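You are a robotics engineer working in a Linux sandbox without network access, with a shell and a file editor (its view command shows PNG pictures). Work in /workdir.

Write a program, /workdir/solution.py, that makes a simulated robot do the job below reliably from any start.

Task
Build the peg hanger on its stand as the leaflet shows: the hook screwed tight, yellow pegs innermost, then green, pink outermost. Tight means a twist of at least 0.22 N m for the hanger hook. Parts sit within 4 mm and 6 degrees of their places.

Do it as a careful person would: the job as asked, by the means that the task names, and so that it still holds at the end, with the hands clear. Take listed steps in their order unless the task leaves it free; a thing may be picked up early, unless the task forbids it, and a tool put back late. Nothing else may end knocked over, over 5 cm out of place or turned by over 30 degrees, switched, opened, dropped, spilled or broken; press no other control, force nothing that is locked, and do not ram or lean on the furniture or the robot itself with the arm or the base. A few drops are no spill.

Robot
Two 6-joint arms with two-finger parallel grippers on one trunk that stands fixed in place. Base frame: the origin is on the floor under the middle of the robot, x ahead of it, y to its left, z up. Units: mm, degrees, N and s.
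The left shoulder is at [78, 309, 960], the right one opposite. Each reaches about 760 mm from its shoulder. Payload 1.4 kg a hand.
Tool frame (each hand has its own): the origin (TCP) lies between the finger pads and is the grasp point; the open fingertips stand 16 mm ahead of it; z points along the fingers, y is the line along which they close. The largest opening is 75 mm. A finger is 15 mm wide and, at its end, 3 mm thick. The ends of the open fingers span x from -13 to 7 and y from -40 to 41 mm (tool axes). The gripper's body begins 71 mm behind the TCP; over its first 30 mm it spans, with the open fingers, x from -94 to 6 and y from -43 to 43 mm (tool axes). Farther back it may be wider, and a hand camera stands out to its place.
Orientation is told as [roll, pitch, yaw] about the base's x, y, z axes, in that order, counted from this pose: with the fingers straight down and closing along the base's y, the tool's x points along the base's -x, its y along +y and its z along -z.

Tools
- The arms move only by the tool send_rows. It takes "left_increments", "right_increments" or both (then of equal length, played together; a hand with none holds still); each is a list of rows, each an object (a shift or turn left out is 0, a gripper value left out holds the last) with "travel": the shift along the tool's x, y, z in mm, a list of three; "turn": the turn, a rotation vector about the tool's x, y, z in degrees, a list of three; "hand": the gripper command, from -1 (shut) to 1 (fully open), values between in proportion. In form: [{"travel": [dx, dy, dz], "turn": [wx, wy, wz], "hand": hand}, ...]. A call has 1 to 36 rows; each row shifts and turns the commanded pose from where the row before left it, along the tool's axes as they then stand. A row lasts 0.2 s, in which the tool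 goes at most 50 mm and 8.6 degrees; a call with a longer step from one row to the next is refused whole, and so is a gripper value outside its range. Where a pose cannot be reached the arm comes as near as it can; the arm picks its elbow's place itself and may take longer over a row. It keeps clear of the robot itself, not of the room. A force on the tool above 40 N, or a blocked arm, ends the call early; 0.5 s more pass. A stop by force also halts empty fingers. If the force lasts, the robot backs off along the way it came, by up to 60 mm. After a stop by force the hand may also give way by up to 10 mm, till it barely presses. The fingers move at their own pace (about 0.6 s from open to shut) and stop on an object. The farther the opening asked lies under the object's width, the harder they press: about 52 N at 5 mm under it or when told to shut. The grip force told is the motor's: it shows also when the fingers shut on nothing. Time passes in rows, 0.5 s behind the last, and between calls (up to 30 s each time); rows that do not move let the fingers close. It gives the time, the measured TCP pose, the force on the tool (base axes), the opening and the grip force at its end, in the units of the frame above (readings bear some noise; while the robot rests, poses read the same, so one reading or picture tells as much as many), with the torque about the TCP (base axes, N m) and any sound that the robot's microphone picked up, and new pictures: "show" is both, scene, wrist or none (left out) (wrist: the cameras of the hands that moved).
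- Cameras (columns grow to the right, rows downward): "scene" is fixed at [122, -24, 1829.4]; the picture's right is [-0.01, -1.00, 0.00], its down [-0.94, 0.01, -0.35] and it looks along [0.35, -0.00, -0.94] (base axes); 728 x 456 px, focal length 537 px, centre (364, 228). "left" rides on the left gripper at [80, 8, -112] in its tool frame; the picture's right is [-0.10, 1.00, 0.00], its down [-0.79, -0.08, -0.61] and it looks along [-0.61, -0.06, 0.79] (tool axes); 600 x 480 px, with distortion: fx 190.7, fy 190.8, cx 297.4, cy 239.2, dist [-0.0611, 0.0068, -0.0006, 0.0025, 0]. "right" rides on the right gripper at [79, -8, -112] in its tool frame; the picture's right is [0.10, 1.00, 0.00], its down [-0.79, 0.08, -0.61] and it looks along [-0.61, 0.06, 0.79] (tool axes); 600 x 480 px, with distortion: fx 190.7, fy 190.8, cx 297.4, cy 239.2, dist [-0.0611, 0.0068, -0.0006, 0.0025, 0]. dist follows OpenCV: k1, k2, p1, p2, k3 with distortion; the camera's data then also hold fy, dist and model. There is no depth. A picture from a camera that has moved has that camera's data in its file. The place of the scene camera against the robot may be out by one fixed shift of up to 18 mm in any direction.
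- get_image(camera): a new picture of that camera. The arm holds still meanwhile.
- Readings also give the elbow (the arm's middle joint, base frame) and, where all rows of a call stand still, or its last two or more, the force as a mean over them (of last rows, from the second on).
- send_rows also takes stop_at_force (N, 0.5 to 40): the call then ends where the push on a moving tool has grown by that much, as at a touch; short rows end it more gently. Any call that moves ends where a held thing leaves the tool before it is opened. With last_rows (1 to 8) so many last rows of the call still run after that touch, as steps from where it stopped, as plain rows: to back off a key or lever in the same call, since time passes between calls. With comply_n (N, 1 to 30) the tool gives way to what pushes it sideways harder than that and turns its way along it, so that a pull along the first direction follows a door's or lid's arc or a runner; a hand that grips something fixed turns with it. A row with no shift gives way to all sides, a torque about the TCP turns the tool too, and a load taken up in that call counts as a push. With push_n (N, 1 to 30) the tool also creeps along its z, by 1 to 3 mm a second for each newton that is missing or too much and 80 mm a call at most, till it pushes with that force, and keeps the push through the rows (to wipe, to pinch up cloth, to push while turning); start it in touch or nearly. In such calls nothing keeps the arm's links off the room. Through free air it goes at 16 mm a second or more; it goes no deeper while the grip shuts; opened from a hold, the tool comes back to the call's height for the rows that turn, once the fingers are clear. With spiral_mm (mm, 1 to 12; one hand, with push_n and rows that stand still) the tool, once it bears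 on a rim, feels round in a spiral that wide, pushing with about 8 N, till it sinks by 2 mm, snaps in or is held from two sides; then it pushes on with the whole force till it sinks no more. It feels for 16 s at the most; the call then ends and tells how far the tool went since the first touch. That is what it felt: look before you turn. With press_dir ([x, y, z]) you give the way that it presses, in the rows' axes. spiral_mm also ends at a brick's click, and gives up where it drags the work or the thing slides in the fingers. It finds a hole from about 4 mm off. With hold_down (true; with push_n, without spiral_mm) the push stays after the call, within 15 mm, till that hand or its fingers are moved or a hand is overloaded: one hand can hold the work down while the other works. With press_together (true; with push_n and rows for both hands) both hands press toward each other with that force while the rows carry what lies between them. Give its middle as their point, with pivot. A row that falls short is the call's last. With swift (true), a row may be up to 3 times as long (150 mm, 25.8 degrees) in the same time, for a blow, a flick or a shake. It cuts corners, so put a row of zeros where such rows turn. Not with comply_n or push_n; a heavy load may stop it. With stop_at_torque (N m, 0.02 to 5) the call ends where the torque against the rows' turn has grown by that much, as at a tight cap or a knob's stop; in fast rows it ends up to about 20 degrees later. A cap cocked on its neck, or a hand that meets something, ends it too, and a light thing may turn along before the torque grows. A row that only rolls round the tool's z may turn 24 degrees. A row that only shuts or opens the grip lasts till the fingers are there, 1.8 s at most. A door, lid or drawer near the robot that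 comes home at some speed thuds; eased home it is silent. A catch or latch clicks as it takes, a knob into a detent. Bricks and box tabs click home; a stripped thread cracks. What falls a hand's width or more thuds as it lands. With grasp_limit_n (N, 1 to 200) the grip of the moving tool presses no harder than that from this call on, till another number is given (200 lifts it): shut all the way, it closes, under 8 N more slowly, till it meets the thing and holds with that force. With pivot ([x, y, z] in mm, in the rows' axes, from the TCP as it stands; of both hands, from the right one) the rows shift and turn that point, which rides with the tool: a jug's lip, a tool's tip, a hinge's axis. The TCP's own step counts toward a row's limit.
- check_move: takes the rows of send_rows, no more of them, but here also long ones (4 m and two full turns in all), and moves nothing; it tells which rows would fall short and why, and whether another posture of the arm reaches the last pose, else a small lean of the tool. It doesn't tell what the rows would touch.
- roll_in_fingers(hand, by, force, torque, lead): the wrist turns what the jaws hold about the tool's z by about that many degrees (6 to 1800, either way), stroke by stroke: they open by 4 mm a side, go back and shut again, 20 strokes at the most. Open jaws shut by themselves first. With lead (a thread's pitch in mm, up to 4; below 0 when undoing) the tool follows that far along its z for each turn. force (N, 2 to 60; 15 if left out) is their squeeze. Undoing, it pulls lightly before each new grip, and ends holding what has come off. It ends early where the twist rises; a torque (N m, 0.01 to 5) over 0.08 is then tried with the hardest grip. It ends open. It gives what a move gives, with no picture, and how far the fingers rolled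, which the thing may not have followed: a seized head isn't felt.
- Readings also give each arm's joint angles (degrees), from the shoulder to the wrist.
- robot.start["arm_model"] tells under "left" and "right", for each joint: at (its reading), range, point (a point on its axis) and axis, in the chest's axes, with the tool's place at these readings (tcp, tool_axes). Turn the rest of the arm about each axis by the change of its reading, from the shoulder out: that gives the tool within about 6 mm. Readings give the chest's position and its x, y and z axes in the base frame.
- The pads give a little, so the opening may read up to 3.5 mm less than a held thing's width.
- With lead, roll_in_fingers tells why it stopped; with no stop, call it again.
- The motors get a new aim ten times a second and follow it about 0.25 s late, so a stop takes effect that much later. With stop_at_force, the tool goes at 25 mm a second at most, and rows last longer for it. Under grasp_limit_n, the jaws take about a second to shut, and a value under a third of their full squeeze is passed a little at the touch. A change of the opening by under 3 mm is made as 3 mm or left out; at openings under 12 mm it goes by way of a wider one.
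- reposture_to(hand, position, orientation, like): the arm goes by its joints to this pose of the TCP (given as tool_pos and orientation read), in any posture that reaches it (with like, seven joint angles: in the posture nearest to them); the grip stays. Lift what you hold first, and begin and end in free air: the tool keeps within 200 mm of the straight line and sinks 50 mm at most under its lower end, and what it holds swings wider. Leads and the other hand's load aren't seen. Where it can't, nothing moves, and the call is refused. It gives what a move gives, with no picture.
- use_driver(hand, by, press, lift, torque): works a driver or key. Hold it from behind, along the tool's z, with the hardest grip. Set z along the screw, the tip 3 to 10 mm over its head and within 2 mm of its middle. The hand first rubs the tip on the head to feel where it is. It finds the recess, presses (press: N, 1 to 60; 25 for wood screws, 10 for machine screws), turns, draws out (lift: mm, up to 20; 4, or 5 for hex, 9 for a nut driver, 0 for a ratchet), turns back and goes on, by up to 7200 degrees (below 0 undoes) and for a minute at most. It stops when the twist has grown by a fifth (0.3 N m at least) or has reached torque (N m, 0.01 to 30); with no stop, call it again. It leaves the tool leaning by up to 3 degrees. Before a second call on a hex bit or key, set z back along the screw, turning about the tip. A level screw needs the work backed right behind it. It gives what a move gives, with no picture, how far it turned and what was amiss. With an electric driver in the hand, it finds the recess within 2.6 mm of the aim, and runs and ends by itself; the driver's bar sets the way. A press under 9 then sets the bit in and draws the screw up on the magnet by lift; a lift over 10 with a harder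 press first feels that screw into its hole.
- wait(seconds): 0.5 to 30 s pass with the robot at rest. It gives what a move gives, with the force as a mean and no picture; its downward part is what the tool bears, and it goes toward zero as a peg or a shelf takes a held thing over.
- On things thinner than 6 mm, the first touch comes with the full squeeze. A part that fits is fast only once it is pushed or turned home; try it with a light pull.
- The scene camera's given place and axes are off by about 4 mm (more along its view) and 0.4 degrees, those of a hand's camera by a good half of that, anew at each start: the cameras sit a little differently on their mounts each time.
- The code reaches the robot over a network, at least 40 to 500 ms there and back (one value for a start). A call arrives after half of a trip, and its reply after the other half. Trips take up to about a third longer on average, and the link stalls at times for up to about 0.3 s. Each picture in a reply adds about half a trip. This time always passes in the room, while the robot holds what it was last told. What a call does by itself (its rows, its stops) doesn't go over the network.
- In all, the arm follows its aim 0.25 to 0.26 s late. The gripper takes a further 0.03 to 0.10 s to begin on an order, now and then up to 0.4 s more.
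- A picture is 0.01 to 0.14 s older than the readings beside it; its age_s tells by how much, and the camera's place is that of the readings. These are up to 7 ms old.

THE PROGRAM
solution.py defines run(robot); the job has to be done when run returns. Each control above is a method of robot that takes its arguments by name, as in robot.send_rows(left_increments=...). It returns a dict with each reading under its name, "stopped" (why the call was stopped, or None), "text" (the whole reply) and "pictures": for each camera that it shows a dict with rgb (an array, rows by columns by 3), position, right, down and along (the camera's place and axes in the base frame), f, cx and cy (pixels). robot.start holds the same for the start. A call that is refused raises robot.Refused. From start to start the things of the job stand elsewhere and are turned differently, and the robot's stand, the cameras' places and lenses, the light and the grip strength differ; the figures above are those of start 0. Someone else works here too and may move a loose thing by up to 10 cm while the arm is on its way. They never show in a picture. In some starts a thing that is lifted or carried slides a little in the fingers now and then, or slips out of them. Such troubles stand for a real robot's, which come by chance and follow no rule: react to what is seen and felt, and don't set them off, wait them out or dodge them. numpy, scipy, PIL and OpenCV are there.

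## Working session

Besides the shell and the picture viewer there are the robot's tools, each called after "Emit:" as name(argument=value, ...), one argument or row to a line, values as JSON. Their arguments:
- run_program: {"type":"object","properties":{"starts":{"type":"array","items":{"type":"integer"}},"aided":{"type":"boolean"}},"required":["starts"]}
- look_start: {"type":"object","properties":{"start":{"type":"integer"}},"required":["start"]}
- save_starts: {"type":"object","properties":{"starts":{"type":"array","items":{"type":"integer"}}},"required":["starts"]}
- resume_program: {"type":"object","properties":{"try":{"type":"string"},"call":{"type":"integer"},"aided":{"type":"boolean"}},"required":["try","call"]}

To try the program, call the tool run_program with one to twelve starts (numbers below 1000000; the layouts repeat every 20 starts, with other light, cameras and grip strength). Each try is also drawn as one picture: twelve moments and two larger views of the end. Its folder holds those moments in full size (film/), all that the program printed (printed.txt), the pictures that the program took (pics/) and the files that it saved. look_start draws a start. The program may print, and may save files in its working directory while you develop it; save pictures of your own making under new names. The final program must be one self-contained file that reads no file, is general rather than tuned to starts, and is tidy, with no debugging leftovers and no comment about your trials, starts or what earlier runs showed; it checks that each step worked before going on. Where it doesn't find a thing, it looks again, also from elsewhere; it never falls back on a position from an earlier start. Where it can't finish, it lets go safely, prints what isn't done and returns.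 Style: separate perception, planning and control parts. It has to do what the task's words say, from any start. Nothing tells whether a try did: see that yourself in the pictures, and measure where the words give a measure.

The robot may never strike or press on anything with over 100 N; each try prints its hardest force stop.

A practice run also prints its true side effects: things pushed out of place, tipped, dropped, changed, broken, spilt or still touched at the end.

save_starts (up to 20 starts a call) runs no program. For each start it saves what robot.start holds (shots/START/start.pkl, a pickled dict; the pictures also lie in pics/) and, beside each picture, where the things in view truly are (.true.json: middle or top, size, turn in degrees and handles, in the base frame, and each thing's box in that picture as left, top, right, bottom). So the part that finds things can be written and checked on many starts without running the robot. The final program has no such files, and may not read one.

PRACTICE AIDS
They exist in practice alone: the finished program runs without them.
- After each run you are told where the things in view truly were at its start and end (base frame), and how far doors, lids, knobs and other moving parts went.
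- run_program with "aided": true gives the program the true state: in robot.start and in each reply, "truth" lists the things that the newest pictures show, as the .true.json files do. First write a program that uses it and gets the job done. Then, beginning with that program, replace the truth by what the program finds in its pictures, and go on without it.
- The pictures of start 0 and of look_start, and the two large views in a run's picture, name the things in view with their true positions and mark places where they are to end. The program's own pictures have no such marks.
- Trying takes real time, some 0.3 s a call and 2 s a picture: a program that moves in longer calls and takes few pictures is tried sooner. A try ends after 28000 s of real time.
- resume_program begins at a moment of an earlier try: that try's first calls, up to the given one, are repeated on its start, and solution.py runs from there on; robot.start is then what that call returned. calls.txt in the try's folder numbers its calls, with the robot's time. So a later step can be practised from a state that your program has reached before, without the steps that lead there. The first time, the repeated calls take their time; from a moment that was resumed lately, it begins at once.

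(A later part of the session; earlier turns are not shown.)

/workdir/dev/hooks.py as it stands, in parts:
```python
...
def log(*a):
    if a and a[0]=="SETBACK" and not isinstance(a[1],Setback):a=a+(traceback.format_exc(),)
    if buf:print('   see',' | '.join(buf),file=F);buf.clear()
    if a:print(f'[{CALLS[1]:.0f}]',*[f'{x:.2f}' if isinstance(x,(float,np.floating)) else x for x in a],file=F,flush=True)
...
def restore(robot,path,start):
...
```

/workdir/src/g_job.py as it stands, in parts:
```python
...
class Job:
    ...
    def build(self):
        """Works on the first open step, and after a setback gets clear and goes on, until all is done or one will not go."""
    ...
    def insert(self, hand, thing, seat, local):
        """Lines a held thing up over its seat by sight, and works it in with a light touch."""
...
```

```bash
cd /workdir && cat src/e_planning.py
```

```text
# ======================================================================================
# Planning
# ======================================================================================

FULL_OPENING = 75.0
JOINT_MARGIN = 3.5


@dataclass(eq=False)
class Grasp:
    """The tool's pose in a part's frame, the part's width there, and how good a hold that is.

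    The plain grasps are a thinner set for searches over many places.
    """
    tool: np.ndarray
    width: float
    worth: float
    plain: bool = False

    @property
    def opening(self):
        return min(FULL_OPENING, self.width + (20 if self.width > 30 else 13))


def pinches(point, width, worth, bites, yaws, plain=True, tilts=range(-180, 180, 5)):
    """Grasps that close on a point across the part's z; a bite is how far the tips reach past it."""
    return [Grasp(at(*point, yaw + half) @ pose(rot((180 - tilt) * Y)) @ at(1 + 0.15 * (bite - 4), 0, bite - 16),
                  width, worth + 0.06 * bite, plain and tilt % 10 in (0, 4) and bite == bites[0])
            for yaw, half, tilt, bite in itertools.product(yaws, (0, 180), tilts, bites)]


def dipped(grasp, depth):
    """The grasp moved along the part's z until the fingertips reach so far below its origin."""
    tips = apply(grasp.tool, np.array([(x, 0, z) for x, z, _ in FINGER_TIP[:2]]))
    return Grasp(shifted(grasp.tool, (-depth - tips[:, 2].min()) * Z), grasp.width, grasp.worth, grasp.plain)


def eye_grasps(tilts):
    """Grasps across the hook's eye and on its faces."""
    return pinches((0, 0, HOOK_EYE), 44, 1, (12,), [90], tilts=tilts) + pinches((0, 0, HOOK_EYE - 2), 7.5, 1, (16,), [0], tilts=tilts)


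def part_grasps():
    hub = [grasp for yaw in (0, 90) for x in (-14, 0, 14)
           for grasp in pinches(rot(yaw * Z) @ (x, 0, 18), 52, 1 - abs(x) / 30, (10,), [yaw], x == 0)]
    hub += pinches((0, 0, STUD_TOP - 9), 9.4, -1, (8,), range(0, 180, 30))
    hub += pinches((0, 0, STUD_TOP - 4), 9.4, -1.5, (4, 7), range(0, 180, 10), tilts=range(54, 72, 2))
    arm = [grasp for x in (-64, -57, -50, -43) for grasp in pinches((x, 0, -4), 19.7, 1, (7, 4, 11), [0], x == -57)]
    arm += pinches((RINGS[0], 0, -4), 29.8, 0.2, (7, 9), [0])
    arm += pinches((RINGS[0], 0, -4), 29.8, -0.1, (7, 9), (-20, -10, 10, 20), tilts=range(-40, 41, 5))
    hook = eye_grasps(range(-60, 61, 5)) + pinches((0, 0, HOOK_EYE), 44, 0, (3,), [90], tilts=range(-110, 111, 5))
    hook += [grasp for x in both(18) for grasp in pinches((x, 0, HOOK_EYE + 4), 7.5, -1, (6,), [0], tilts=(60, 64))]
    hook += [grasp for skew in (-30, -15, 15, 30) for grasp in
             pinches((0, 0, HOOK_EYE + 2), 45.3 - abs(skew) / 12, -1 - abs(skew) / 20, (4 + abs(skew) / 3,), [90 + skew], tilts=(60, 64))]
    peg = [dipped(grasp, depth) for yaw in range(0, 180, 15) for depth in (8, 7)
           for grasp in pinches((0, 0, 0), 22.2, depth / 4 - 1, (5,), [yaw], yaw % 30 == 0 and depth == 8, range(-110, 111, 5))]
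    return {HUB: hub, ARM: arm, HOOK: hook, PEG: peg}


def round_spans(z, width):
    return [(z * Z, rot(yaw * Z) @ X, width) for yaw in range(0, 180, 15)]


GRASPS, TURNING_GRASPS = part_grasps(), eye_grasps([50])
# Where the fingers can close on a part however it lies: a point, the direction across and the width there.
SPANS = {HUB: [(14 * Z, across, 52) for across in (X, Y)],
         ARM: [((x, 0, -4.6), Y, 19.7 if x < RINGS[0] else 29.8) for x in (-52, *RINGS)]
         + [((x, 0, -4.6), Z, ARM_THICK) for x in (-45, 0, 40)],
         HOOK: round_spans(2.4, 52) + [(HOOK_EYE * Z, X, 44), (HOOK_EYE * Z, Y, 7.5)],
         PEG: round_spans(-1, 22.2) + round_spans(-6, 22.2) + [(-74 * Z, X, 8), (-74 * Z, Y, 11)]}


def scoops(part, place):
    """Grasps from above for a part that lies anyhow, with the fingertips just clear of what it lies on."""
    floor = max(TABLE, apply(place, part.body.corners)[:, 2].min())
    for (point, across, width), side, tilt in itertools.product(SPANS[part], (-1, 1), range(-48, 49, 12)):
        y = side * place[:3, :3] @ across
        if abs(y[2]) < 0.3:
            z = rot(tilt * y) @ unit(y[2] * y - Z)
            tool = pose(np.c_[np.cross(y, z), y, z], apply(place, np.array(point))) @ at(1, 0, -9)
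            lift = max(0, floor + 2.5 - TABLE - headroom(tool, width + 20))
            if lift < 7:
                yield Grasp(inverse(place) @ shifted(tool, lift * Z), width, -lift / 10 - 2 * abs(y[2]))


def corners_of(bodies):
    return np.vstack([apply(place, body.corners) for body, place in bodies])


class Obstacles:
    """The table and everything on it, as a cloud of points."""

    def __init__(self, world, bodies=()):
        things = [thing for thing in world.known() if not thing.holder]
        clouds = [apply(world.pose(thing), thing.part.body.cloud) for thing in things]
        clouds += [apply(place, body.corners) for body, place in bodies]
        self.owners = np.repeat([id(thing) for thing in things] + [0] * len(bodies), [len(cloud) for cloud in clouds])
        self.cloud = np.vstack(clouds)
        self.tree = cKDTree(self.cloud)
        self.slabs = [(thing.part.body, inverse(world.pose(thing))) for thing in things if thing.part in (RACK, LEAFLET)]

    def clearance(self, bodies, horizon=25.0, but=None):
        corners = corners_of(bodies)
        least = min(horizon, corners[:, 2].min() - TABLE, *(body.distance(apply(back, corners)).min() for body, back in self.slabs))
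        for body, place in bodies:
            near = np.array(self.tree.query_ball_point(apply(place, body.centre), body.radius + max(least, 0)), int)
            near = near[self.owners[near] != id(but)]
            if len(near):
                least = min(least, body.distance(apply(inverse(place), self.cloud[near])).min())
        return least

    def elbow_room(self, tool, opening, depth, but, least):
        """A score for the space round the gripper there and on its ways in and out."""
        shifts = [0 * Z, 0.6 * way_in(tool)] + [share * way_out(depth, tool) for share in (0.5, 1)]
        bodies = [hand_at(shifted(tool, shift), opening) for shift in shifts]
        fingers = self.clearance([body for hand in bodies for body in hand[:2]], 5, but)
        if fingers < least:
            return -np.inf
        rest = self.clearance([body for hand in bodies for body in hand[2:]], 15, but)
        return -np.inf if rest < 5 else (fingers - 5) / 3 + (rest - 15) / 15


def hand_at(tool, opening):
    return [(body, tool @ place) for body, place in gripper(opening)]


@functools.cache
def fits(part, grasp):
    """Whether the fingers can shut on the part there, even if a little off, without meeting it elsewhere first."""
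    cloud = apply(inverse(grasp.tool), part.body.cloud)
    cloud = np.vstack([cloud + (x, 0, -1.5) for x in both(2.5)])
    gaps = [body.distance(apply(inverse(place), cloud)).min() for body, place in gripper(grasp.width + 2)]
    return min(gaps[:2]) > 0 and min(gaps[2:]) > 3


def way_in(tools):
    """The shift to where an empty hand waits before a grasp and after it: along the pads, upward and toward the wrist."""
    across = tools[..., :3, 1]
    return 40 * unit(Z - across * across[..., 2:] - tools[..., :3, 2])


def way_out(depths, tools):
    """The shift that lifts a part straight out of a seat so deep, or off the table."""
    depths = np.asarray(depths, float)[..., None]
    return np.where(depths > 0, (depths + 18) * Z, 1.2 * way_in(tools))


def ease(limb, tools, depths):
    """A score for working at these tool poses: lower where work has failed before, minus infinity where the arm cannot."""
    scores, tilt = np.full(tools.shape[:-2], -np.inf, np.float32), np.arccos(np.clip(-tools[..., 2, 2], -1, 1)) / RAD
    usable = (tilt < 85) | (np.abs(tools[..., 2, 1]) > 0.95)
    low, high = tools[usable], tools[usable]
    high[:, :3, 3] += way_out(np.broadcast_to(depths, usable.shape)[usable], low)
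    joints = np.array([limb.rough_joints(low), limb.rough_joints(high)])
    room = limb.linkage.room(joints).min(0) - JOINT_MARGIN
    stretch = np.maximum(Linkage.STRAIGHT_ELBOW + 12 - joints[..., 2].min(0), 0)
    comfort = np.minimum(room, 20) / 25 - np.maximum(tilt[usable] - 35, 0) / 40 - stretch / 5
    comfort -= 0.3 * sum(np.abs(joints[0] - snag).max(-1) < 8 for snag in limb.snags)
    scores[usable] = np.where(room > 0, comfort, -np.inf)
    return scores


def headroom(tools, opening=0.0):
    """How far the gripper stays above the table at these poses."""
    corners = [(x, y, z) for x, z, thick in FINGER_TIP[:2] for y in both(opening / 2 + thick)] + [(102, y, -102) for y in both(25)]
    return (tools[..., 2, :3] @ np.transpose(corners)).min(-1) + tools[..., 2, 3] - TABLE


def free_turn(limb, tool, centre):
    """How many degrees the arm can swing the tool clockwise round an upright axis."""
    room = limb.linkage.room(limb.rough_joints(np.array([swung(tool, centre, -angle) for angle in range(130)])))
    return int(np.cumprod(room > 2).sum())


def lookout(limb, point, heading, tilt):
    """A tool pose at this point and heading, tilted about as asked, that the arm can take."""
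    tilts = sorted(range(0, 75, 5), key=lambda other: abs(other - tilt))
    tools = at(*point, heading) @ np.array([pose(rot((180 - other) * Y)) for other in tilts])
    return tools[np.minimum(limb.linkage.room(limb.rough_joints(tools)), 2 * JOINT_MARGIN).argmax()]


@dataclass
class Station:
    """A pose that a part has or may get: on the table, or in a seat."""
    seat: Seat
    pose: np.ndarray
    thing: Thing = None

    @property
    def depth(self):
        return self.seat.depth if self.seat else 0


@dataclass
class Carry:
    """One pick and place: which hand takes which thing how, and where it brings it."""
    thing: Thing
    limb: Limb
    grasp: Grasp
    goal: Station
    score: float


class Planner:
    LEG_COST, FAIR = 4.5, -3.3

    def __init__(self, world):
        self.world = world

    def stations(self, seat):
        return [Station(seat, self.world.pose(seat.base) @ local) for local in seat.poses]

    @staticmethod
    def table_stations(part, obstacles, rests, step, turn, most=None):
        """Ways to lay the part on free places of the table."""
        grid = np.stack(np.meshgrid(*map(np.arange, *TABLE_AREA, (40, step)), [TABLE]), -1).reshape(-1, 3)
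        stations = []
        for base in (base for rest in rests for base in part.stances(rest, turn)):
            points = apply(base, part.body.core[:25]) + grid[:, None]
            gaps = obstacles.tree.query(points, distance_upper_bound=50)[0].min(1)
            inside = ((points[..., :2] > TABLE_AREA[0] + 20) & (points[..., :2] < TABLE_AREA[1] - 150)).all((1, 2))
            stations += [Station(None, shifted(base, spot)) for spot in grid[(gaps > 40) & inside]]
        return [stations[index] for index in RANDOM.permutation(len(stations))[:most]]

    def resting_place(self, limb, thing):
        """A tool pose that lets a held thing down on the table, far from all else and about as it will lie."""
        obstacles, grip, options = Obstacles(self.world), self.world.grip(thing), []
        corners = corners_of(gripper(limb.opening) + [(thing.part.body, grip)])
        for x, y, tilt in itertools.product(range(400, 640, 40), range(-480, 481, 40), range(-30, 51, 10)):
            tool = at(x, y, 0, np.arctan2(y - limb.linkage.base[1], x - limb.linkage.base[0]) / RAD) @ pose(rot((180 - tilt) * Y))
            tool[2, 3] = TABLE + 3 - apply(tool, corners)[:, 2].min()
            gap = obstacles.tree.query(apply(tool, corners[::9]), distance_upper_bound=90)[0].min()
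            flat = max(rest[2, :3] @ (tool @ grip)[2, :3] for rest in thing.part.rests)
            options.append((ease(limb, tool[None], 0)[0] + min(gap, 90) / 20 + 4 * flat, tool))
        return max(options, key=lambda option: option[0])[1]

    def opening(self, thing, grasp):
        """How far to open the fingers round a thing: wide where it stands free, since a touch may tip it over."""
        tool, obstacles = self.world.pinched(thing) @ grasp.tool, Obstacles(self.world)
        needed, ample = (obstacles.elbow_room(tool, grasp.opening + more, 0, thing, 0) for more in (0, 26))
        return grasp.opening if thing.seat or ample <= needed - 0.1 else min(FULL_OPENING, grasp.opening + 16)

    def plan(self, things, seat, stopovers=(), grip=None):
        """The first carry on the best way to bring one of the things to the seat, or None.

        It tries a single carry, then ways by the stopovers or the table, then ways that turn the thing over.
        """
        part, obstacles, goals = things[0].part, Obstacles(self.world), self.stations(seat)
        plain = [grasp for grasp in GRASPS[part] if grasp.plain]
        best = self.search(obstacles, things, goals, [], [] if grip else GRASPS[part], grip)
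        if best is None or best.score < self.FAIR:
            stops = [station for other in stopovers for station in self.stations(other)]
            stops = stops or self.table_stations(part, obstacles, part.rests[:1], 40, 15)
            other = self.search(obstacles, things, goals, stops, plain, grip)
            best = max(filter(None, (best, other)), key=lambda carry: carry.score, default=None)
        if best is None:
            stops = [station for other in stopovers for station in self.stations(other)]
            stops += self.table_stations(part, obstacles, part.rests, 80, 30, 1500)
            lying = part.rests + [self.world.pinched(thing) for thing in things if not (thing.seat or thing.holder)]
            best = self.search(obstacles, things, goals, stops, plain + [grasp for place in lying for grasp in scoops(part, place)], grip)
        return best

    def search(self, obstacles, things, goals, stops, grasps, grip):
        """Finds the best chain of carries; the room for the gripper is checked only along chains that look best."""
        starts = [Station(thing.seat, self.world.pinched(thing), thing) for thing in things]
        stations, grasps, part = starts + goals + stops, grasps + [grip] * bool(grip), things[0].part
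        tools = np.array([station.pose for station in stations])[:, None] @ np.array([grasp.tool for grasp in grasps])
        depths = np.array([station.depth for station in stations])[:, None]
        holds = list(itertools.product(self.world.limbs.values(), grasps))
        scores = np.hstack([ease(limb, tools, depths) for limb in self.world.limbs.values()])
        gaps = np.array([-3 if grasp is grip else 1.2 for grasp in grasps])
        scores[np.tile(headroom(tools) < gaps, 2)] = -np.inf
        for index, goal in enumerate(goals, len(starts)):
            if goal.seat.screw:
                screwed = swung(tools[index], goal.pose[:3, 3], -goal.seat.screw)
                scores[index] += np.hstack([ease(limb, screwed, goal.depth) for limb in self.world.limbs.values()])
                scores[index, [grasp.worth < 0 for _, grasp in holds]] = -np.inf
        if grip:
            held = np.array([grasp is grip and limb is things[0].holder for limb, grasp in holds])
            scores[0], scores[:, [grasp is grip for _, grasp in holds] & ~held] = np.where(held, 0, -np.inf), -np.inf
        usable = np.flatnonzero(np.isfinite(scores).sum(0) > 1)
        scores, holds = scores[:, usable], [holds[index] for index in usable]
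        worths = np.array([grasp.worth - self.LEG_COST for _, grasp in holds], np.float32)
        best, checked = None, {(0, hold) for hold in range(len(holds)) if grip}
        for trial in range(900 if holds else 0):
            hope, chain = best_chain(scores, worths, len(starts), len(goals), 4 if stops else 1)
            if hope <= (best.score + 0.003 * trial if best else -np.inf):
                break
            for index, hold in set(chain) - checked:
                station, grasp = stations[index], holds[hold][1]
                tool = station.pose @ grasp.tool
                if grasp is not grip and not fits(part, grasp):
                    scores[:, hold] = -np.inf
                    break
                room = obstacles.elbow_room(tool, grasp.opening, station.depth, station.thing,
                                            -3 if grasp is grip and not station.seat else 1.2)
                scores[index, hold] += room
                if index >= len(starts) + len(goals) and room < -0.5:
                    scores[index] -= 0.1
                checked.add((index, hold))
            score = sum(scores[index, hold] + worths[hold] / 2 for index, hold in chain)
            if score > (best.score if best else -np.inf):
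                best = Carry(stations[chain[0][0]].thing, *holds[chain[0][1]], stations[chain[1][0]], score)
        return best

    def route(self, limb, target, opening=None):
        """Joint waypoints from where the arm is to the target that keep clear of everything."""
        held = self.world.held_by(limb)
        other = next(other for other in self.world.limbs.values() if other is not limb)
        obstacles, start = Obstacles(self.world, other.bodies()), limb.joints

        def clearance(joints):
            bodies = limb.bodies(joints, opening)
            load = [(held.part.body, limb.chain(joints)[0] @ self.world.grip(held))] if held else []
            return min(obstacles.clearance(bodies + load), TRUNK.distance(corners_of(bodies[:4] + load)).min())

        ends = [(limb.chain(joints)[0][:3, 3], clearance(joints)) for joints in (start, target)]

        def shortfall(waypoints, enough):
            worst = 0
            for joints in RANDOM.permutation(spaced(limb.linkage, [start] + waypoints, 10, 5)):
                position = limb.linkage.forward(joints + limb.bend(joints))[:3, 3]
                wanted = min([22] + [gap - 3 + 0.25 * norm(position - end) for end, gap in ends])
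                worst = max(worst, wanted - clearance(joints))
                if worst >= enough:
                    break
            return worst

        best, least = None, np.inf
        for waypoints in self.detours(limb, start, target):
            short = shortfall(waypoints, least)
            if short < least:
                best, least = waypoints, short
            if least <= 0:
                break
        return best if least < 12 else None

    @staticmethod
    def detours(limb, start, target):
        """Ways from start to target: straight, then ever higher and nearer to the arm's base, then with sidesteps."""
        linkage = limb.linkage

        def over(joints, rise, back, aside=0):
            tool = shifted(linkage.forward(joints), aside)
            inward = unit((linkage.base - tool[:3, 3]) * (1, 1, 0))
            for more in (0, 30, 60, 100):
                tip = rot(0.2 * more * np.cross(Z, inward))
                via = linkage.backward(pose(tip @ tool[:3, :3], tool[:3, 3] + rise * Z + (back + more / 3) * inward))
                if linkage.room(via) > 2:
                    break
            return linkage.within(via, 2)

        yield [target]
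        for rise, back in ((30, 0), (70, 0), (30, 80), (110, 0), (70, 80), (160, 40), (20, 160), (110, 160)):
            first, last = over(start, rise, back), over(target, rise, back)
            yield from ([first, target], [last, target], [first, last, target])
            if back:
                yield [over(start, rise, 0), first, last, over(target, rise, 0), target]
        for _ in range(80):
            (leave, arrive), rise, back = RANDOM.normal(size=(2, 3)) * (35, 35, 0), RANDOM.uniform(30, 160), RANDOM.uniform(0, 100)
            yield [over(start, 0, 0, leave), over(start, rise, back, leave), over(target, rise, back, arrive),
                   over(target, 15, 0, arrive), target]


def spaced(linkage, waypoints, step, turn):
    """Joint angles along the waypoints, so close that the tool moves about a step or a turn between them."""
    path = []
    for start, end in zip(waypoints, waypoints[1:]):
        twists = np.array([linkage.jacobian(start + share * (end - start)) @ (end - start) for share in (0, 0.5, 1)])
        count = int(max(norm(twists[:, :3]).max() / step, norm(twists[:, 3:]).max() / turn)) + 1
        path += list(np.linspace(start, end, count + 1)[1:])
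    return path


def best_chain(scores, worths, starts, goals, legs):
    """The best score, and its pairs of station and hold, on the way from a start to a goal in so many legs at most.

    The rows of scores are the starts, then the goals, then stops on the way; its columns are the holds.
    """
    value, arrivals, departures = np.full(len(scores), -np.inf, np.float32), [], []
    for _ in range(legs):
        value[:starts], value[starts:starts + goals] = -np.inf, 0
        arriving = scores + value[:, None]
        leaving = scores + (arriving.max(0) + worths)
        value = leaving.max(1)
        arrivals.insert(0, arriving)
        departures.insert(0, leaving)
    station, chain = value[:starts].argmax(), []
    for arriving, leaving in zip(arrivals, departures):
        hold = leaving[station].argmax()
        chain.append((station, hold))
        station = arriving[:, hold].argmax()
        chain.append((station, hold))
        if station < starts + goals:
            break
    return value[:starts].max(), chain
```

```bash
cd /workdir && sed -n 1,400p src/g_job.py
```

```text
# ======================================================================================
# The job
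# ======================================================================================

PARKED = np.array([-55.0, 5, 95, 80, 90, 0])
QUARTERS, ALL_ROUND = range(0, 360, 90), range(0, 360, 15)
# Where a hand goes to look, told for the left one: x, y, z, heading and tilt.
FIRST_LOOKOUTS = ((370, 250, 960, 0, 35), (450, 330, 930, -50, 30), (400, 110, 910, -15, 40))
MORE_LOOKOUTS = ((560, 300, 930, -10, 40), (520, 170, 1000, -20, 15), (430, 30, 1000, -45, 10), (430, 420, 930, 25, 30))
# The same, from the foot of the stand.
HANGER_LOOKOUTS = ((-110, 40, 200, -10, 35), (-10, 130, 200, -65, 35))
# The torque read includes the joints' friction, so the hook is pulled well past the 0.22 N m that make it tight.
SNUG, TIGHT, AMPLY_TIGHT = 0.2, 0.35, 0.48
# How far the hub can turn either way on its tenon.
HUB_PLAY = 2.25
# A peg so far from the middle of a ring cannot be in it.
BESIDE_RING = 13.0


def peg_seat(base, x, y, z):
    return Seat(base, [at(x, y, z + PEG_HEAD, yaw) for yaw in ALL_ROUND], PEG_LENGTH - PEG_HEAD, -PEG_LENGTH * Z, doubt=8)


@contextlib.contextmanager
def noting_snags(carry, place):
    """Notes the arm's posture with the thing at this place, and drops the note if the work there goes well."""
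    carry.limb.snags.append(carry.limb.rough_joints(place @ carry.grasp.tool))
    yield
    carry.limb.snags.pop()


@dataclass
class Step:
    """One step of the job: how to tell that it is done, how to work on it, and how many goes it may take."""
    name: str
    done: callable
    work: callable
    goes: int


class Job:
    def __init__(self, robot):
        self.robot, self.world = robot, World(robot.start)
        self.planner = Planner(self.world)
        self.hands = {side: Hand(robot, self.world, side) for side in self.world.limbs}
        new = self.world.new
        self.leaflet, self.rack, self.stand = new(LEAFLET, "white"), new(RACK, "wood"), new(STAND, "wood", loose=False)
        self.hub, self.hook, self.rails = new(HUB, "white"), new(HOOK, "white"), new(RAILS, "wood")
        self.arms = [new(ARM, "blue") for _ in range(4)]
        self.pegs = {colour: [new(PEG, colour) for _ in range(4)] for colour in PEG_COLOURS}
        self.holes = [peg_seat(self.rack, x, y, RACK_TOP) for x, y in RACK_HOLES]
        self.tenon = Seat(self.stand, [at(z=POST_TOP, yaw=yaw) for yaw in QUARTERS], TENON_TOP - POST_TOP, np.zeros(3))
        self.sockets = [Seat(self.hub, [at(yaw=yaw) @ at(SOCKET - TONGUE, 0, HUB_TOP + ARM_THICK)],
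                             -TONGUE_END - ARM_THICK, np.array([TONGUE, 0, TONGUE_END])) for yaw in QUARTERS]
        self.stud = Seat(self.hub, [at(z=STUD_TOP - 1.5, yaw=yaw) for yaw in ALL_ROUND], 1.5, np.zeros(3), screw=70)
        self.rings = {colour: [peg_seat(arm, x, 0, 0) for arm in self.arms] for colour, x in zip(PEG_COLOURS, RINGS)}
        self.surveyed = self.inspected = self.tight = False
        self.screwed, self.dragged, self.square = 0.0, [], None
        self.latest, self.fumbles, self.absences = None, 0, 0

    # ---- The leaflet's steps

    def steps(self):
        def mounting(name, things, seats, spare=()):
            locked = not spare and self.screwed > 150
            return Step(name, lambda: locked or all(map(self.world.filled, seats)), lambda: self.mount(things, seats, spare),
                        10 + 5 * len(seats))

        yield Step("find the parts", lambda: self.surveyed, self.survey, 4)
        yield mounting("put the hub on the stand", [self.hub], [self.tenon])
        yield mounting("put the arms into the hub", self.arms, self.sockets)
        yield Step("check the arms", lambda: self.inspected or self.hook.holder or self.screwed, self.inspect, 8)
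        yield mounting("put the hook on the hub", [self.hook], [self.stud])
        yield Step("screw the hook tight", lambda: self.tight, self.tighten, 10)
        for colour, pegs in self.pegs.items():
            yield mounting(f"hang the {colour} pegs", pegs, self.rings[colour], self.holes)
        yield Step("check the hanger", lambda: self.inspected, self.inspect, 8)

    def open_steps(self):
        return [step for step in self.steps() if not step.done()]

    def build(self):
        """Works on the first open step, and after a setback gets clear and goes on, until all is done or one will not go."""
        goes, trouble = collections.Counter(), None
        for step in iter(lambda: next(iter(self.open_steps()), None), None):
            goes[step.name] += 1
            if goes[step.name] > step.goes or isinstance(trouble, Ruin):
                print(f"Cannot {step.name}: {trouble or 'it does not come right'}.")
                break
            DUMP(f"{step.name.replace(' ', '_')}_{goes[step.name]}")
            trouble = self.attempt(step.work)
        for _ in range(4):
            if not self.attempt(self.finish):
                break
        for step in self.open_steps():
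            print("Not done:", step.name)

    def attempt(self, work):
        """Does some work and gives the setback that it met, if any; a refused call or a failed sum counts as one."""
        try:
            self.recover()
            work()
        except Exception as setback:
            LOG("SETBACK", setback)
            return setback

    def finish(self):
        for thing in self.things_held():
            self.lay_aside(self.hands[thing.holder.side], thing)
        for hand in self.hands.values():
            self.park(hand)

    def next_seat(self, seats, things):
        """The seat to fill next: opposite a filled one, to keep the hanger level, or else the farthest."""
        world = self.world
        supply = np.mean([world.pose(thing)[:3, 3] for thing in things if thing.place is not None], axis=0)

        def urgency(seat):
            spot = apply(world.pose(seat.base), seat.poses[0][:3, 3])
            opposite = seats[(seats.index(seat) + 2) % len(seats)]
            return world.occupant(seat) is not None, world.filled(opposite), spot[0] + 0.3 * norm(spot - supply)

        return max((seat for seat in seats if not world.filled(seat)), key=urgency)

    def mount(self, things, seats, spare):
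        """Carries one of the things to the next seat or, where no single grasp will do, a stage nearer to it."""
        world = self.world
        carry, held = None, next((thing for thing in self.things_held()), None)
        if not held:
            self.find(things)
            if all(map(world.filled, seats)):
                return
        seat = self.next_seat(seats, things)
        if not held and world.occupant(seat) and not self.inspected:
            return self.inspect()
        if not held:
            free = [world.occupant(seat)] if world.occupant(seat) else [thing for thing in things if thing.seat not in seats]
            carry = self.plan(free, seat, spare)
            with noting_snags(carry, world.pinched(carry.thing)):
                self.pick(carry)
            held = carry.thing
        if not carry or not self.still_possible(carry):
            carry = self.plan([held], seat, spare, Grasp(inverse(world.grip(held)), held.holder.opening + 1, 1.3))
        with noting_snags(carry, carry.goal.pose):
            self.place(carry)

    def things_held(self):
        return [thing for thing in self.world.things if thing.holder]

    def plan(self, things, seat, stopovers, grip=None):
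        carry = self.planner.plan(things, seat, [other for other in stopovers if not self.world.occupant(other)], grip)
        if carry is None:
            if not grip:
                self.seek_anew(things)
            raise Setback(f"no way to bring the {things[0]} to its place")
        LOG("PLAN", carry.thing, carry.limb.side, carry.score, carry.grasp.width, self.world.pose(carry.thing)[:3, 3], carry.goal.pose[:3, 3], carry.goal.seat is seat, (carry.goal.pose @ carry.grasp.tool)[:3, 2])
        return carry

    def still_possible(self, carry):
        """Whether the thing sits in the fingers about as planned."""
        grip = self.world.grip(carry.thing)
        slip = between(carry.grasp.tool, inverse(grip))
        LOG("grip", slip)
        return norm(slip[:3]) < 4 and norm(slip[3:]) < 5 and np.isfinite(
            ease(carry.limb, (carry.goal.pose @ inverse(grip))[None], carry.goal.depth)[0])

    def recover(self):
        """Gets both hands into free air; a thing that has given trouble time and again is laid aside."""
        for hand in self.hands.values():
            held = self.world.held_by(hand.limb)
            if held and hand.limb.opening < 3:
                self.world.forget(held)
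            elif held and held.part is PEG and hand.refuge is not None:
                self.leave_threaded(held)
            held = self.world.held_by(hand.limb)
            if hand.refuge is not None:
                if not held:
                    hand.fingers(min(FULL_OPENING, max(hand.limb.opening + 10, 30)))
                hand.withdraw()
            self.fumbles += bool(held)
            if held and self.fumbles > 2:
                self.lay_aside(hand, held)

    def leave_threaded(self, peg):
        """Gives a held peg up to a ring or hole that it is deep in: drawn back, its handles would catch under the rim."""
        world = self.world
        for seat in self.holes + sum(self.rings.values(), []):
            if seat.base.place is not None and not world.occupant(seat):
                miss, place = world.misfit(peg, seat)[0], world.pose(peg)
                if norm(miss[:2]) < BESIDE_RING and -10 < miss[2] < 22:
                    world.put(peg, at(*place[:3, 3] - miss, yaw_of(place)), spread(1.5, 3), world.locate(seat.base))
                    peg.seat, self.inspected = seat, False
                    return

    # ---- The hook

    def tighten(self):
        """Screws the hook down by quarter turns, with a new grip for each."""
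        world, hand = self.world, self.hands["left"]
        for stroke in range(32):
            hook = world.pose(self.hook)
            upright = at(*hook[:3, 3], yaw_of(hook))
            grasp = max(TURNING_GRASPS, key=lambda grasp: free_turn(hand.limb, upright @ grasp.tool, hook[:3, 3]))
            tool = upright @ grasp.tool
            refuge = shifted(tool, 1.4 * way_in(tool))
            if not stroke:
                self.go(hand, refuge, FULL_OPENING)
                self.look_at_hanger(hand, self.hook)
            hand.refuge = hand.limb.joints_for(refuge)
            hand.glide(tool, 12 if stroke else 8, calming=7)
            hand.correct()
            for attempt in range(3):
                seen = self.look_at_hanger(hand, self.hook)[self.hook]
                tool = pose(upright[:3, :3], world.pose(self.hook)[:3, 3]) @ grasp.tool
                LOG("hook", self.screwed, (inverse(world.pose(self.hub)) @ world.pose(self.hook))[:3, 3], between(hand.tool(), tool), yaw_of(world.pose(self.hub)))
                if norm(between(hand.tool(), tool)[:3]) < 2.2 + 0.5 * attempt:
                    break
                hand.settle(tool, 1.5, 2, tries=2)
            if not hand.grasp(grasp.width):
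                if seen is False and self.screwed < 360:
                    self.screwed = 0.0
                    self.lose(self.hook, "has come off the hub")
                raise Setback("the hook was missed by the fingers")
            self.stroke(hand, grasp)
            hand.relax()
            hand.fingers(FULL_OPENING)
            if self.tight:
                return self.retire(hand, self.hook)
        raise Setback("the hook does not come tight")

    def stroke(self, hand, grasp):
        """Turns the hook as far as the arm can swing, or until it is tight; it drags the hub to the end of its play."""
        world, before = self.world, hand.tool()
        self.dragged.append(world.pose(self.hub))
        centre = world.pose(self.hook)[:3, 3]
        height = apply(inverse(world.pose(self.hub)), centre)[2]
        try:
            hand.turn(centre, -np.clip(free_turn(hand.limb, before, centre) - 12, 2, 95), 2.5, SNUG)
        except Resistance:
            hub = world.pose(self.hub)
            self.square = hub @ at(yaw=HUB_PLAY + np.median([yaw_of(inverse(hub) @ other) for other in self.dragged]))
            self.tight = self.pull_tight(hand, centre)
        finally:
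            angle = -between(before, hand.tool())[5]
            self.screwed += angle
            hub = world.locate(self.hub)
            local = at(z=max(HOOK_HOME, height - THREAD_PITCH * angle / 360),
                       yaw=yaw_of(inverse(hub[0]) @ hand.tool() @ inverse(grasp.tool)))
            world.put(self.hook, hub[0] @ local, (0.5, 0.5, 0.7, 0.7, 0.7, 3), hub)
            self.hook.seat = self.stud
            LOG("stroke", angle, hand.reply[hand.side + "_torque"], hand.reply[hand.side + "_ft_force"])

    def pull_tight(self, hand, centre):
        """Turns on by small steps while the torque rises; False if it does not, or the arm can go no farther."""
        torques = []
        while len(torques) < 14 and free_turn(hand.limb, hand.tool(), centre) > 3:
            hand.turn(centre, -2, 0)
            torques.append(hand.reply[hand.side + "_torque"][2])
            LOG("pull", torques[-1], hand.limb.opening)
            if min(torques[-2:]) > TIGHT and (torques[-1] > AMPLY_TIGHT or sum(np.greater(torques, TIGHT)) > 4):
                return True
        return False

    # ---- Looking

    def search(self, view, fallen=False):
        """Hunts a picture for all things whose place is unknown: where they belong or, if asked, lying anyhow."""
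        world = self.world
        for thing in (self.leaflet, self.rack, self.stand):
            world.discover(view, [thing], thing.part.rests)
        for thing in (self.hub, self.hook):
            world.discover(view, [thing], [at()])
        if self.surveyed:
            world.discover(view, self.arms, [at(z=ARM_THICK)], support=self.rails)
            for things, seat in [([self.hub], self.tenon), *((self.arms, socket) for socket in self.sockets), ([self.hook], self.stud)]:
                world.expect(view, things, seat)
        else:
            world.discover(view, self.arms, [at(z=RAIL_TOP + ARM_THICK)])
        world.read_holes(view, self.holes + (sum(self.rings.values(), []) if self.tight else []), self.pegs)
        for things in ([self.hub], self.arms, [self.hook], *self.pegs.values()) if fallen else ():
            for support in [None] + [self.rack] * (self.rack.place is not None):
                world.discover(view, things, things[0].part.rests, PROPPED, support)

    def scene(self):
        return self.world.view("scene", self.robot.get_image(camera="scene")["pictures"]["scene"])

    def overview(self):
        for hand in self.hands.values():
            self.park(hand)
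        return self.scene()

    def visits(self, lookouts, origin=(0, 0, 0)):
        """Brings each hand in turn to each of these places."""
        for side, sign in (("right", -1), ("left", 1)):
            hand = self.hands[side]
            for x, y, z, heading, tilt in lookouts:
                self.go(hand, lookout(hand.limb, np.add(origin, (x, sign * y, z)), sign * heading, tilt), FULL_OPENING)
                yield hand

    def tour(self, lookouts):
        """Hand pictures from these places; known things are measured in them, or forgotten if they are not there."""
        world = self.world
        for hand in self.visits(lookouts):
            view = hand.view()
            for thing in sorted(world.known(self.rails), key=lambda thing: (thing is not self.stand, thing.part is PEG)):
                if thing.place is not None and norm(world.pose(thing)[:3, 3] - view.told[:3, 3]) < 480 + thing.part.body.radius:
                    if world.measure(view, thing, None if thing.seat in self.holes else KNOCK) is False:
                        if thing.loose and not thing.seat:
                            world.forget(thing)
            yield view

    def survey(self):
        world = self.world
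        self.search(self.scene())
        for hand in self.hands.values():
            hand.sweep([PARKED])
        self.search(self.scene())
        for view in self.tour(FIRST_LOOKOUTS):
            world.calibrate(view)
            self.search(view)
        self.find([self.stand, self.rack, self.hub, self.hook, *self.arms, *itertools.chain(*self.pegs.values())])
        self.study_stand(self.hands["left"])
        middle = np.mean([world.pose(arm)[:3, 3] for arm in self.arms], axis=0)
        world.put(self.rails, at(*middle[:2], TABLE, yaw_of(world.pose(self.arms[0]))), RESTING, world.locate(self.arms[0]))
        self.surveyed = True

    def study_stand(self, hand):
        for index, heading in enumerate((-20, -55)):
            self.go(hand, lookout(hand.limb, self.world.pose(self.stand)[:3, 3] + (TENON_TOP + 35) * Z, heading, 35), FULL_OPENING)
            view = hand.view()
            if not self.world.measure(view, self.stand, KNOCK):
                raise Setback("the stand is not where it seemed")
            if not index:
                self.world.square_up(view, self.stand)
            LOG("STAND", self.world.pose(self.stand)[:3, 3], yaw_of(self.world.pose(self.stand)))

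    def inspect(self):
        """Looks at the hanger from all sides; a part that no picture shows in its place counts as lost."""
        world, parts = self.world, self.hanger()
        looks = [self.look_at_hanger(hand, *parts) for hand in self.visits(HANGER_LOOKOUTS, world.pose(self.stand)[:3, 3])]
        for part in parts:
            verdicts = [seen[part] for seen in looks]
            LOG("INSPECT", part, verdicts)
            if part.part is PEG or not self.screwed:
                if False in verdicts and True not in verdicts:
                    self.lose(part, "is no longer in its place")
                if world.stack(part) == [part]:
                    world.judge(part)
        self.inspected = True

    def find(self, things):
        """Looks for those things whose place is unknown, from above and then with each hand."""
        if all(thing.place is not None for thing in things):
            return
        LOG("FIND", [str(thing) for thing in things if thing.place is None])
        for view in itertools.chain([self.overview()], self.tour(MORE_LOOKOUTS), self.tour(FIRST_LOOKOUTS)):
            self.search(view, fallen=True)
            if all(thing.place is not None for thing in things):
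                return
        raise Setback(f"the {next(thing for thing in things if thing.place is None)} is nowhere to be seen")

    def seek_anew(self, things):
        """Looks over the whole table again, and trusts nothing that was seen of those things that lie loose."""
        for thing in things:
            if not thing.seat:
                self.world.forget(thing)
        for view in itertools.chain([self.overview()], self.tour(FIRST_LOOKOUTS)):
            self.search(view, fallen=True)

    def look(self, hand, *things, passing=()):
        """Takes a hand's picture, seeks the stand and these things in it, and measures some others in passing."""
        self.latest, sought = hand.view(), (self.stand, *things)
        things = dict.fromkeys(thing for thing in (*sought, *passing) if thing and thing.place is not None)
        return {thing: self.world.measure(self.latest, thing, KNOCK if thing in sought else None) for thing in things}

    def look_at_hanger(self, hand, *things):
        """The same for the hanger, which sits loosely on the stand and may have rocked, as may its arms."""
        frame = [thing for thing in self.hanger() if thing.part in (HUB, ARM)]
        for thing in frame:
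            if thing is self.hub:
                self.world.jostle(thing, (0.1, 0.1, 0.1, 0.7, 0.7, 1))
            else:
                self.world.jostle(thing, (0.05, 0.05, 0.05, 0.1, 0.1, 0.4), TONGUE * X)
        if self.tight:
            self.world.align(self.hub, self.square, HUB_PLAY)
        seen = self.look(hand, *things, passing=frame[::-1])
        verdicts = [seen[thing] for thing in frame]
        self.absences = self.absences + 1 if self.screwed and False in verdicts and True not in verdicts else 0
        if self.absences:
            raise (Ruin if self.absences > 2 else Setback)("the hanger is not on its stand")
        return seen

    def look_at_seat(self, hand, seat, thing=None):
        """The same for a seat and the thing in it, or for a thing on the table."""
        if seat and seat not in self.holes:
            return self.look_at_hanger(hand, seat.base, thing)
        return self.look(hand, seat.base if seat else thing, passing=[thing] + self.nearby(thing) if thing else ())
```

```bash
cd /workdir && sed -n 400,800p src/g_job.py
```

```text
    def lose(self, thing, why):
        """Forgets where a thing was, hunts the latest picture for it, and breaks off the step."""
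        self.world.forget(thing)
        self.search(self.latest, fallen=True)
        raise Setback(f"the {thing} {why}")

    def nearby(self, thing, count=2):
        place = self.world.pose(thing)[:3, 3]
        others = [other for other in self.world.known(thing, self.leaflet, self.rails) if not other.holder]
        return sorted(others, key=lambda other: norm(self.world.pose(other)[:3, 3] - place))[:count]

    def hanger(self):
        """The parts that are on the stand, the hub first."""
        return self.world.stack(self.stand)[1:]

    # ---- Moving

    def go(self, hand, tool, opening=None):
        for other in self.hands.values():
            if other is not hand:
                self.park(other)
        self.travel(hand, hand.limb.joints_for(tool), opening)

    def travel(self, hand, joints, opening=None):
        waypoints = self.planner.route(hand.limb, joints, opening)
        if waypoints is None:
            raise Setback("no clear way")
        hand.sweep(waypoints, opening)

    def park(self, hand):
        if np.abs(hand.target - PARKED).max() > 3:
            self.travel(hand, PARKED)

    @staticmethod
    def standoff(tool, thing):
        """Where an empty hand waits before it takes the thing at this pose, and after it lets go."""
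        return shifted(tool, way_in(tool) * (1 if thing.part in (PEG, ARM) else 1.4))

    def retire(self, hand, thing):
        hand.refuge = hand.limb.joints_for(self.standoff(hand.tool(), thing))
        hand.withdraw()

    def pick(self, carry):
        world, hand, thing, grasp = self.world, self.hands[carry.limb.side], carry.thing, carry.grasp
        planned, seat = world.pinched(thing) @ grasp.tool, thing.seat
        away = way_out(seat.depth if seat else 0, planned)
        self.go(hand, self.standoff(planned, thing), self.planner.opening(thing, grasp))
        hand.refuge = hand.target
        for attempt in range(5):
            seen = self.look_at_seat(hand, seat, thing)[thing]
            if not attempt and (seen is False or not (seen or seat)):
                self.lose(thing, "is not where it was")
            goal = world.pinched(thing) @ grasp.tool
            if seat and thing.part is PEG:
                goal = pose(planned[:3, :3], goal[:3, 3])
            moved, miss = between(planned, goal), between(hand.tool(), goal)
            LOG("pick", miss, moved)
            if seen is False or norm(moved[:3]) > (14 if attempt else 8) or norm(moved[3:]) > 8:
                raise Setback(f"the {thing} has moved")
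            if not attempt:
                hand.settle(shifted(goal, 5 * Z), 4, 4, tries=1)
            elif norm(miss[:2]) > 1.5 + 0.3 * attempt or abs(miss[2]) > 1 + 0.3 * attempt:
                hand.settle(goal, 1.8, 1.5)
            else:
                break
        if not hand.grasp(grasp.width):
            self.lose(thing, "was missed by the fingers")
        self.fumbles = 0
        place, tool = world.pinched(thing), hand.tool()
        centred = shifted(place, tool[:3, 1] * (tool[:3, 1] @ (tool[:3, 3] - (place @ grasp.tool)[:3, 3])))
        world.put(thing, centred, spread(1.2, 2), world.locate(thing), hand.limb)
        hand.refuge = hand.limb.joints_for(shifted(tool, place[:3, 3] - centred[:3, 3] + away))
        if seat and thing.part is PEG:
            self.draw(hand, thing, place)
        hand.withdraw()
        self.check_grip(hand, thing)

    def draw(self, hand, peg, home):
        """Eases a peg's handles up into its hole; off the middle, they catch under the rim."""
        def lacking(rise):
            return apply(home, (rise - PEG_HANDLES) * Z) - apply(self.world.pose(peg), -PEG_HANDLES * Z)

        for attempt in range(6):
            hand.glide(shifted(hand.tool(), lacking(12)), 3, calming=4)
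            hand.correct()
            LOG("draw", attempt, lacking(12))
            hand.glide(shifted(hand.tool(), lacking(28)), 0.7, calming=3, wobble=1.2 + 0.6 * attempt)
            LOG("draw", attempt, lacking(28), hand.reply[hand.side + "_ft_force"])
            if lacking(23)[2] < 0:
                return
        raise Setback(f"the {peg} does not come out")

    def check_grip(self, hand, thing, seat=None, shift=SLIP):
        self.look_at_seat(hand, seat)
        seen = self.world.measure(self.latest, thing, shift)
        if hand.limb.opening < 3 or seen is False and shift is SLIP:
            raise Setback(f"the {thing} is not in the fingers as it should be")

    def place(self, carry):
        world, hand, thing, seat = self.world, self.hands[carry.limb.side], carry.thing, carry.goal.seat
        if seat:
            local = min(seat.poses, key=lambda local: norm(between(world.pose(seat.base) @ local, carry.goal.pose)))
            self.insert(hand, thing, seat, local)
            if seat.base in self.arms:
                self.straighten(hand, thing, seat)
        else:
            self.set_down(hand, thing, carry.goal.pose)
        place, jacobian = world.locate(thing)
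        world.put(thing, place, spread(1.2, 2), (place, jacobian))
        thing.seat, self.inspected = seat, False
        if seat is self.stud:
            self.screwed, self.dragged = 0.0, []
            self.stroke(hand, carry.grasp)
        hand.relax()
        hand.fingers(self.planner.opening(thing, carry.grasp))
        if thing in self.hanger():
            world.jostle(self.hub, (0.3, 0.3, 0.2, 1.5, 1.5, 1))
        self.retire(hand, thing)
        if self.look_at_seat(hand, seat, thing)[thing] is False:
            self.lose(thing, "did not stay where it was put")
        LOG("PLACED", thing, between(carry.goal.pose, world.pose(thing)))
        if seat:
            world.judge(thing)

    def straighten(self, hand, peg, ring):
        """With a peg in its ring for a handle, turns the hanger to the middle of its play on the stand."""
        world = self.world
        world.jostle(self.hub, (0, 0, 0, 0, 0, 2))
        LOG("tie", world.misfit(peg, ring)[0])
        world.tie(peg, ring, 3)
        askew = np.mean([yaw_of(inverse(self.square @ arm.seat.poses[0]) @ world.pose(arm)) for arm in self.arms if arm.seat])
        LOG("askew", askew)
        if abs(askew) > 0.6:
            spot, centre = world.pose(peg), world.pose(self.hub)[:3, 3]
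            before, shift = hand.tool(), between(spot, swung(spot, centre, -np.clip(askew, -3, 3)))[:3]
            hand.glide(shifted(hand.limb.chain(hand.target)[0], shift), 2, calming=6)
            world.swing(self.hub, -askew * np.clip(between(before, hand.tool())[:3] @ shift / (shift @ shift), 0, 1))

    def set_down(self, hand, thing, goal):
        tool = goal @ inverse(self.world.grip(thing))
        self.go(hand, shifted(tool, 0.7 * way_out(0, tool)))
        hand.refuge = hand.target
        self.check_grip(hand, thing)
        hand.glide(shifted(goal, -2 * Z) @ inverse(self.world.grip(thing)), 4, 1)

    def lay_aside(self, hand, thing):
        """Lets a held thing down on a free part of the table, where it has to be found anew."""
        tool = self.planner.resting_place(hand.limb, thing)
        self.go(hand, shifted(tool, way_in(tool)))
        hand.refuge = hand.target
        hand.glide(tool)
        self.world.forget(thing)
        hand.fingers(FULL_OPENING)
        hand.withdraw()

    def insert(self, hand, thing, seat, local):
        """Lines a held thing up over its seat by sight, and works it in with a light touch."""
        world, peg = self.world, thing.part is PEG

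        def home():
            return world.pose(seat.base) @ local

        def tool_for(place, rise, probe=np.zeros(6)):
            return place @ nudge(at(*seat.tip + rise * Z), probe) @ at(*-seat.tip) @ inverse(world.grip(thing))

        def tip_miss():
            return apply(inverse(home()) @ world.pose(thing), seat.tip) - seat.tip

        def astray():
            """Whether the thing has slid off the seat's mouth."""
            at_mouth = seat.tip + max(0, seat.depth - tip_miss()[2]) * Z
            return norm((apply(inverse(home()) @ world.pose(thing), at_mouth) - seat.tip)[:2]) > (BESIDE_RING if peg else seat.doubt + 0.8)

        def hover(slack):
            for attempt in range(4):
                hand.settle(tool_for(home(), seat.depth + 8), slack, 3.5, apply(home(), seat.tip + (seat.depth + 8) * Z), 2)
                self.check_grip(hand, thing, seat)
                LOG("hover", tip_miss(), between(home(), world.pose(thing))[3:])
                if norm(tip_miss()[:2]) < slack + 0.3 * attempt:
                    break
            return home()

        def sink(aim, rise, stride, probes):
            """Goes down until the tip is no higher than this; where it is held up, goes on with the next probe.

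            A ring gives way to a peg, so a peg keeps to its first aim.
            """
            for stall, probe in enumerate(probes):
                before = np.inf
                while tip_miss()[2] < before - 2:
                    before = tip_miss()[2]
                    tool = tool_for(aim if peg else home(), max(rise, before - stride), probe)
                    hand.glide(tool, stride / 6, (not peg) + stall / 2, 5)
                    self.check_grip(hand, thing, seat, PIVOT)
                    LOG("sink", stall, tip_miss(), between(home(), world.pose(thing))[3:], between(aim, home()))
                    if astray():
                        return False
                    if tip_miss()[2] < rise + (4 if peg else 2.5):
                        return True
            return False

        bearings = rot(np.outer(137 * np.arange(10), Z)) @ X
        spiral = [np.r_[0.6 * np.sqrt(n) * bearing, 0, 0, (0, 0, 2, -2)[n % 4] * (1 + n // 4)] for n, bearing in enumerate(bearings)]
        rocking = (np.r_[tip_miss()[:2], 0, 2.2 * bearing] for bearing in bearings)
        self.go(hand, tool_for(home(), seat.depth + 18))
        hand.refuge = hand.target
        self.check_grip(hand, thing, seat)
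        for first in range(0, len(spiral), 2):
            aim = hover({PEG: 2.2, HOOK: 1}.get(thing.part, 1.5))
            if sink(aim, max(seat.depth - (9 if peg else 6), 0), 20 if peg else 16, spiral[first:first + 2]):
                if sink(aim, 0, 14 + seat.depth / 3.5, spiral[:6 if peg else 1]) or not peg and sink(aim, 0, 5, rocking):
                    return
                break
        raise Setback(f"the {thing} does not go in")


def run(robot):
    Job(robot).build()


def DUMP(*arguments):
    pass
```

```bash
cd /workdir && cat > solution.py <<'EOF'
import sys;sys.path.insert(0,'/workdir/dev')
import hooks
from hooks import *
def run(robot):
    D='/workdir/runs/033_start118/'
    J=restore(robot,D+'d0199_put_the_arms_into_the_hub_9.pkl',D+'start.pkl')
    J.steps=lambda s=J.steps:list(s())[:4]
    try:J.build()
    except Exception:log(traceback.format_exc());print(traceback.format_exc())
    log('END')
EOF
ls runs/033_start118/*.pkl | grep -v '/v[0-9]' | head -30
```

```text
runs/033_start118/d0000_find_the_parts_1.pkl
runs/033_start118/d0023_put_the_hub_on_the_stand_1.pkl
runs/033_start118/d0045_put_the_arms_into_the_hub_1.pkl
runs/033_start118/d0063_put_the_arms_into_the_hub_2.pkl
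runs/033_start118/d0090_put_the_arms_into_the_hub_3.pkl
runs/033_start118/d0115_put_the_arms_into_the_hub_4.pkl
runs/033_start118/d0132_put_the_arms_into_the_hub_5.pkl
runs/033_start118/d0156_put_the_arms_into_the_hub_6.pkl
runs/033_start118/d0176_put_the_arms_into_the_hub_7.pkl
runs/033_start118/d0183_put_the_arms_into_the_hub_8.pkl
runs/033_start118/d0187_check_the_arms_1.pkl
runs/033_start118/d0199_put_the_arms_into_the_hub_9.pkl
runs/033_start118/d0214_put_the_arms_into_the_hub_10.pkl
runs/033_start118/d0228_put_the_arms_into_the_hub_11.pkl
runs/033_start118/d0242_put_the_arms_into_the_hub_12.pkl
runs/033_start118/d0256_put_the_arms_into_the_hub_13.pkl
runs/033_start118/d0270_put_the_arms_into_the_hub_14.pkl
runs/033_start118/d0284_put_the_arms_into_the_hub_15.pkl
runs/033_start118/d0298_put_the_arms_into_the_hub_16.pkl
runs/033_start118/d0312_put_the_arms_into_the_hub_17.pkl
runs/033_start118/d0326_put_the_arms_into_the_hub_18.pkl
runs/033_start118/d0340_put_the_arms_into_the_hub_19.pkl
runs/033_start118/d0354_put_the_arms_into_the_hub_20.pkl
runs/033_start118/d0368_put_the_arms_into_the_hub_21.pkl
runs/033_start118/d0382_put_the_arms_into_the_hub_22.pkl
runs/033_start118/d0396_put_the_arms_into_the_hub_23.pkl
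runs/033_start118/d0410_put_the_arms_into_the_hub_24.pkl
runs/033_start118/d0424_put_the_arms_into_the_hub_25.pkl
runs/033_start118/d0438_put_the_arms_into_the_hub_26.pkl
runs/033_start118/d0452_put_the_arms_into_the_hub_27.pkl
```

Emit:
resume_program(
  try="033_start118",
  call=199,
)

```text
start 118: the program ran to its end; ended at 641 s after 44 calls; force stops 0; side effects: none; picture: runs/050_start118/film.png
truly, at the start (base frame, mm): hanger hub middle [626.0, 252.0, 765.0], turned -76.0 degrees; hanger arm middle [393.0, 287.0, 761.0], turned -108.0 degrees; hanger arm middle [440.0, 271.0, 761.0], turned -108.0 degrees; hanger arm middle [488.0, 255.0, 761.0], turned -108.0 degrees; hanger arm middle [535.0, 240.0, 761.0], turned -108.0 degrees; hanging peg middle [510.0, -369.0, 797.0], turned -90.0 degrees; hanging peg middle [460.0, -231.0, 797.0], turned -90.0 degrees; hanging peg middle [460.0, -369.0, 797.0], turned -90.0 degrees; hanging peg middle [560.0, -369.0, 797.0], turned -90.0 degrees; hanging peg middle [460.0, -323.0, 797.0], turned -90.0 degrees; hanging peg middle [510.0, -277.0, 797.0], turned -90.0 degrees; hanging peg middle [560.0, -231.0, 797.0], turned -90.0 degrees; hanging peg middle [510.0, -231.0, 797.0], turned -90.0 degrees; hanging peg middle [560.0, -277.0, 797.0], turned -90.0 degrees; hanging peg middle [560.0, -323.0, 797.0], turned -90.0 degrees; hanging peg middle [460.0, -277.0, 797.0], turned -90.0 degrees
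truly, at the end (base frame, mm): hanger hub middle [535.0, 0.0, 850.0], turned -135.0 degrees; hanger arm middle [597.0, -62.0, 846.0], turned -45.0 degrees; hanger arm middle [597.0, 62.0, 846.0], turned 45.0 degrees; hanger arm middle [472.0, -62.0, 846.0], turned -135.0 degrees; hanger arm middle [473.0, 62.0, 846.0], turned 135.0 degrees; hanging peg middle [510.0, -369.0, 797.0], turned -90.0 degrees; hanging peg middle [460.0, -231.0, 797.0], turned -90.0 degrees; hanging peg middle [460.0, -369.0, 797.0], turned -90.0 degrees; hanging peg middle [560.0, -369.0, 797.0], turned -90.0 degrees; hanging peg middle [460.0, -323.0, 797.0], turned -90.0 degrees; hanging peg middle [510.0, -277.0, 797.0], turned -90.0 degrees; hanging peg middle [560.0, -231.0, 797.0], turned -90.0 degrees; hanging peg middle [510.0, -231.0, 797.0], turned -90.0 degrees; hanging peg middle [560.0, -277.0, 797.0], turned -90.0 degrees; hanging peg middle [560.0, -323.0, 797.0], turned -90.0 degrees; hanging peg middle [460.0, -277.0, 797.0], turned -90.0 degrees
```

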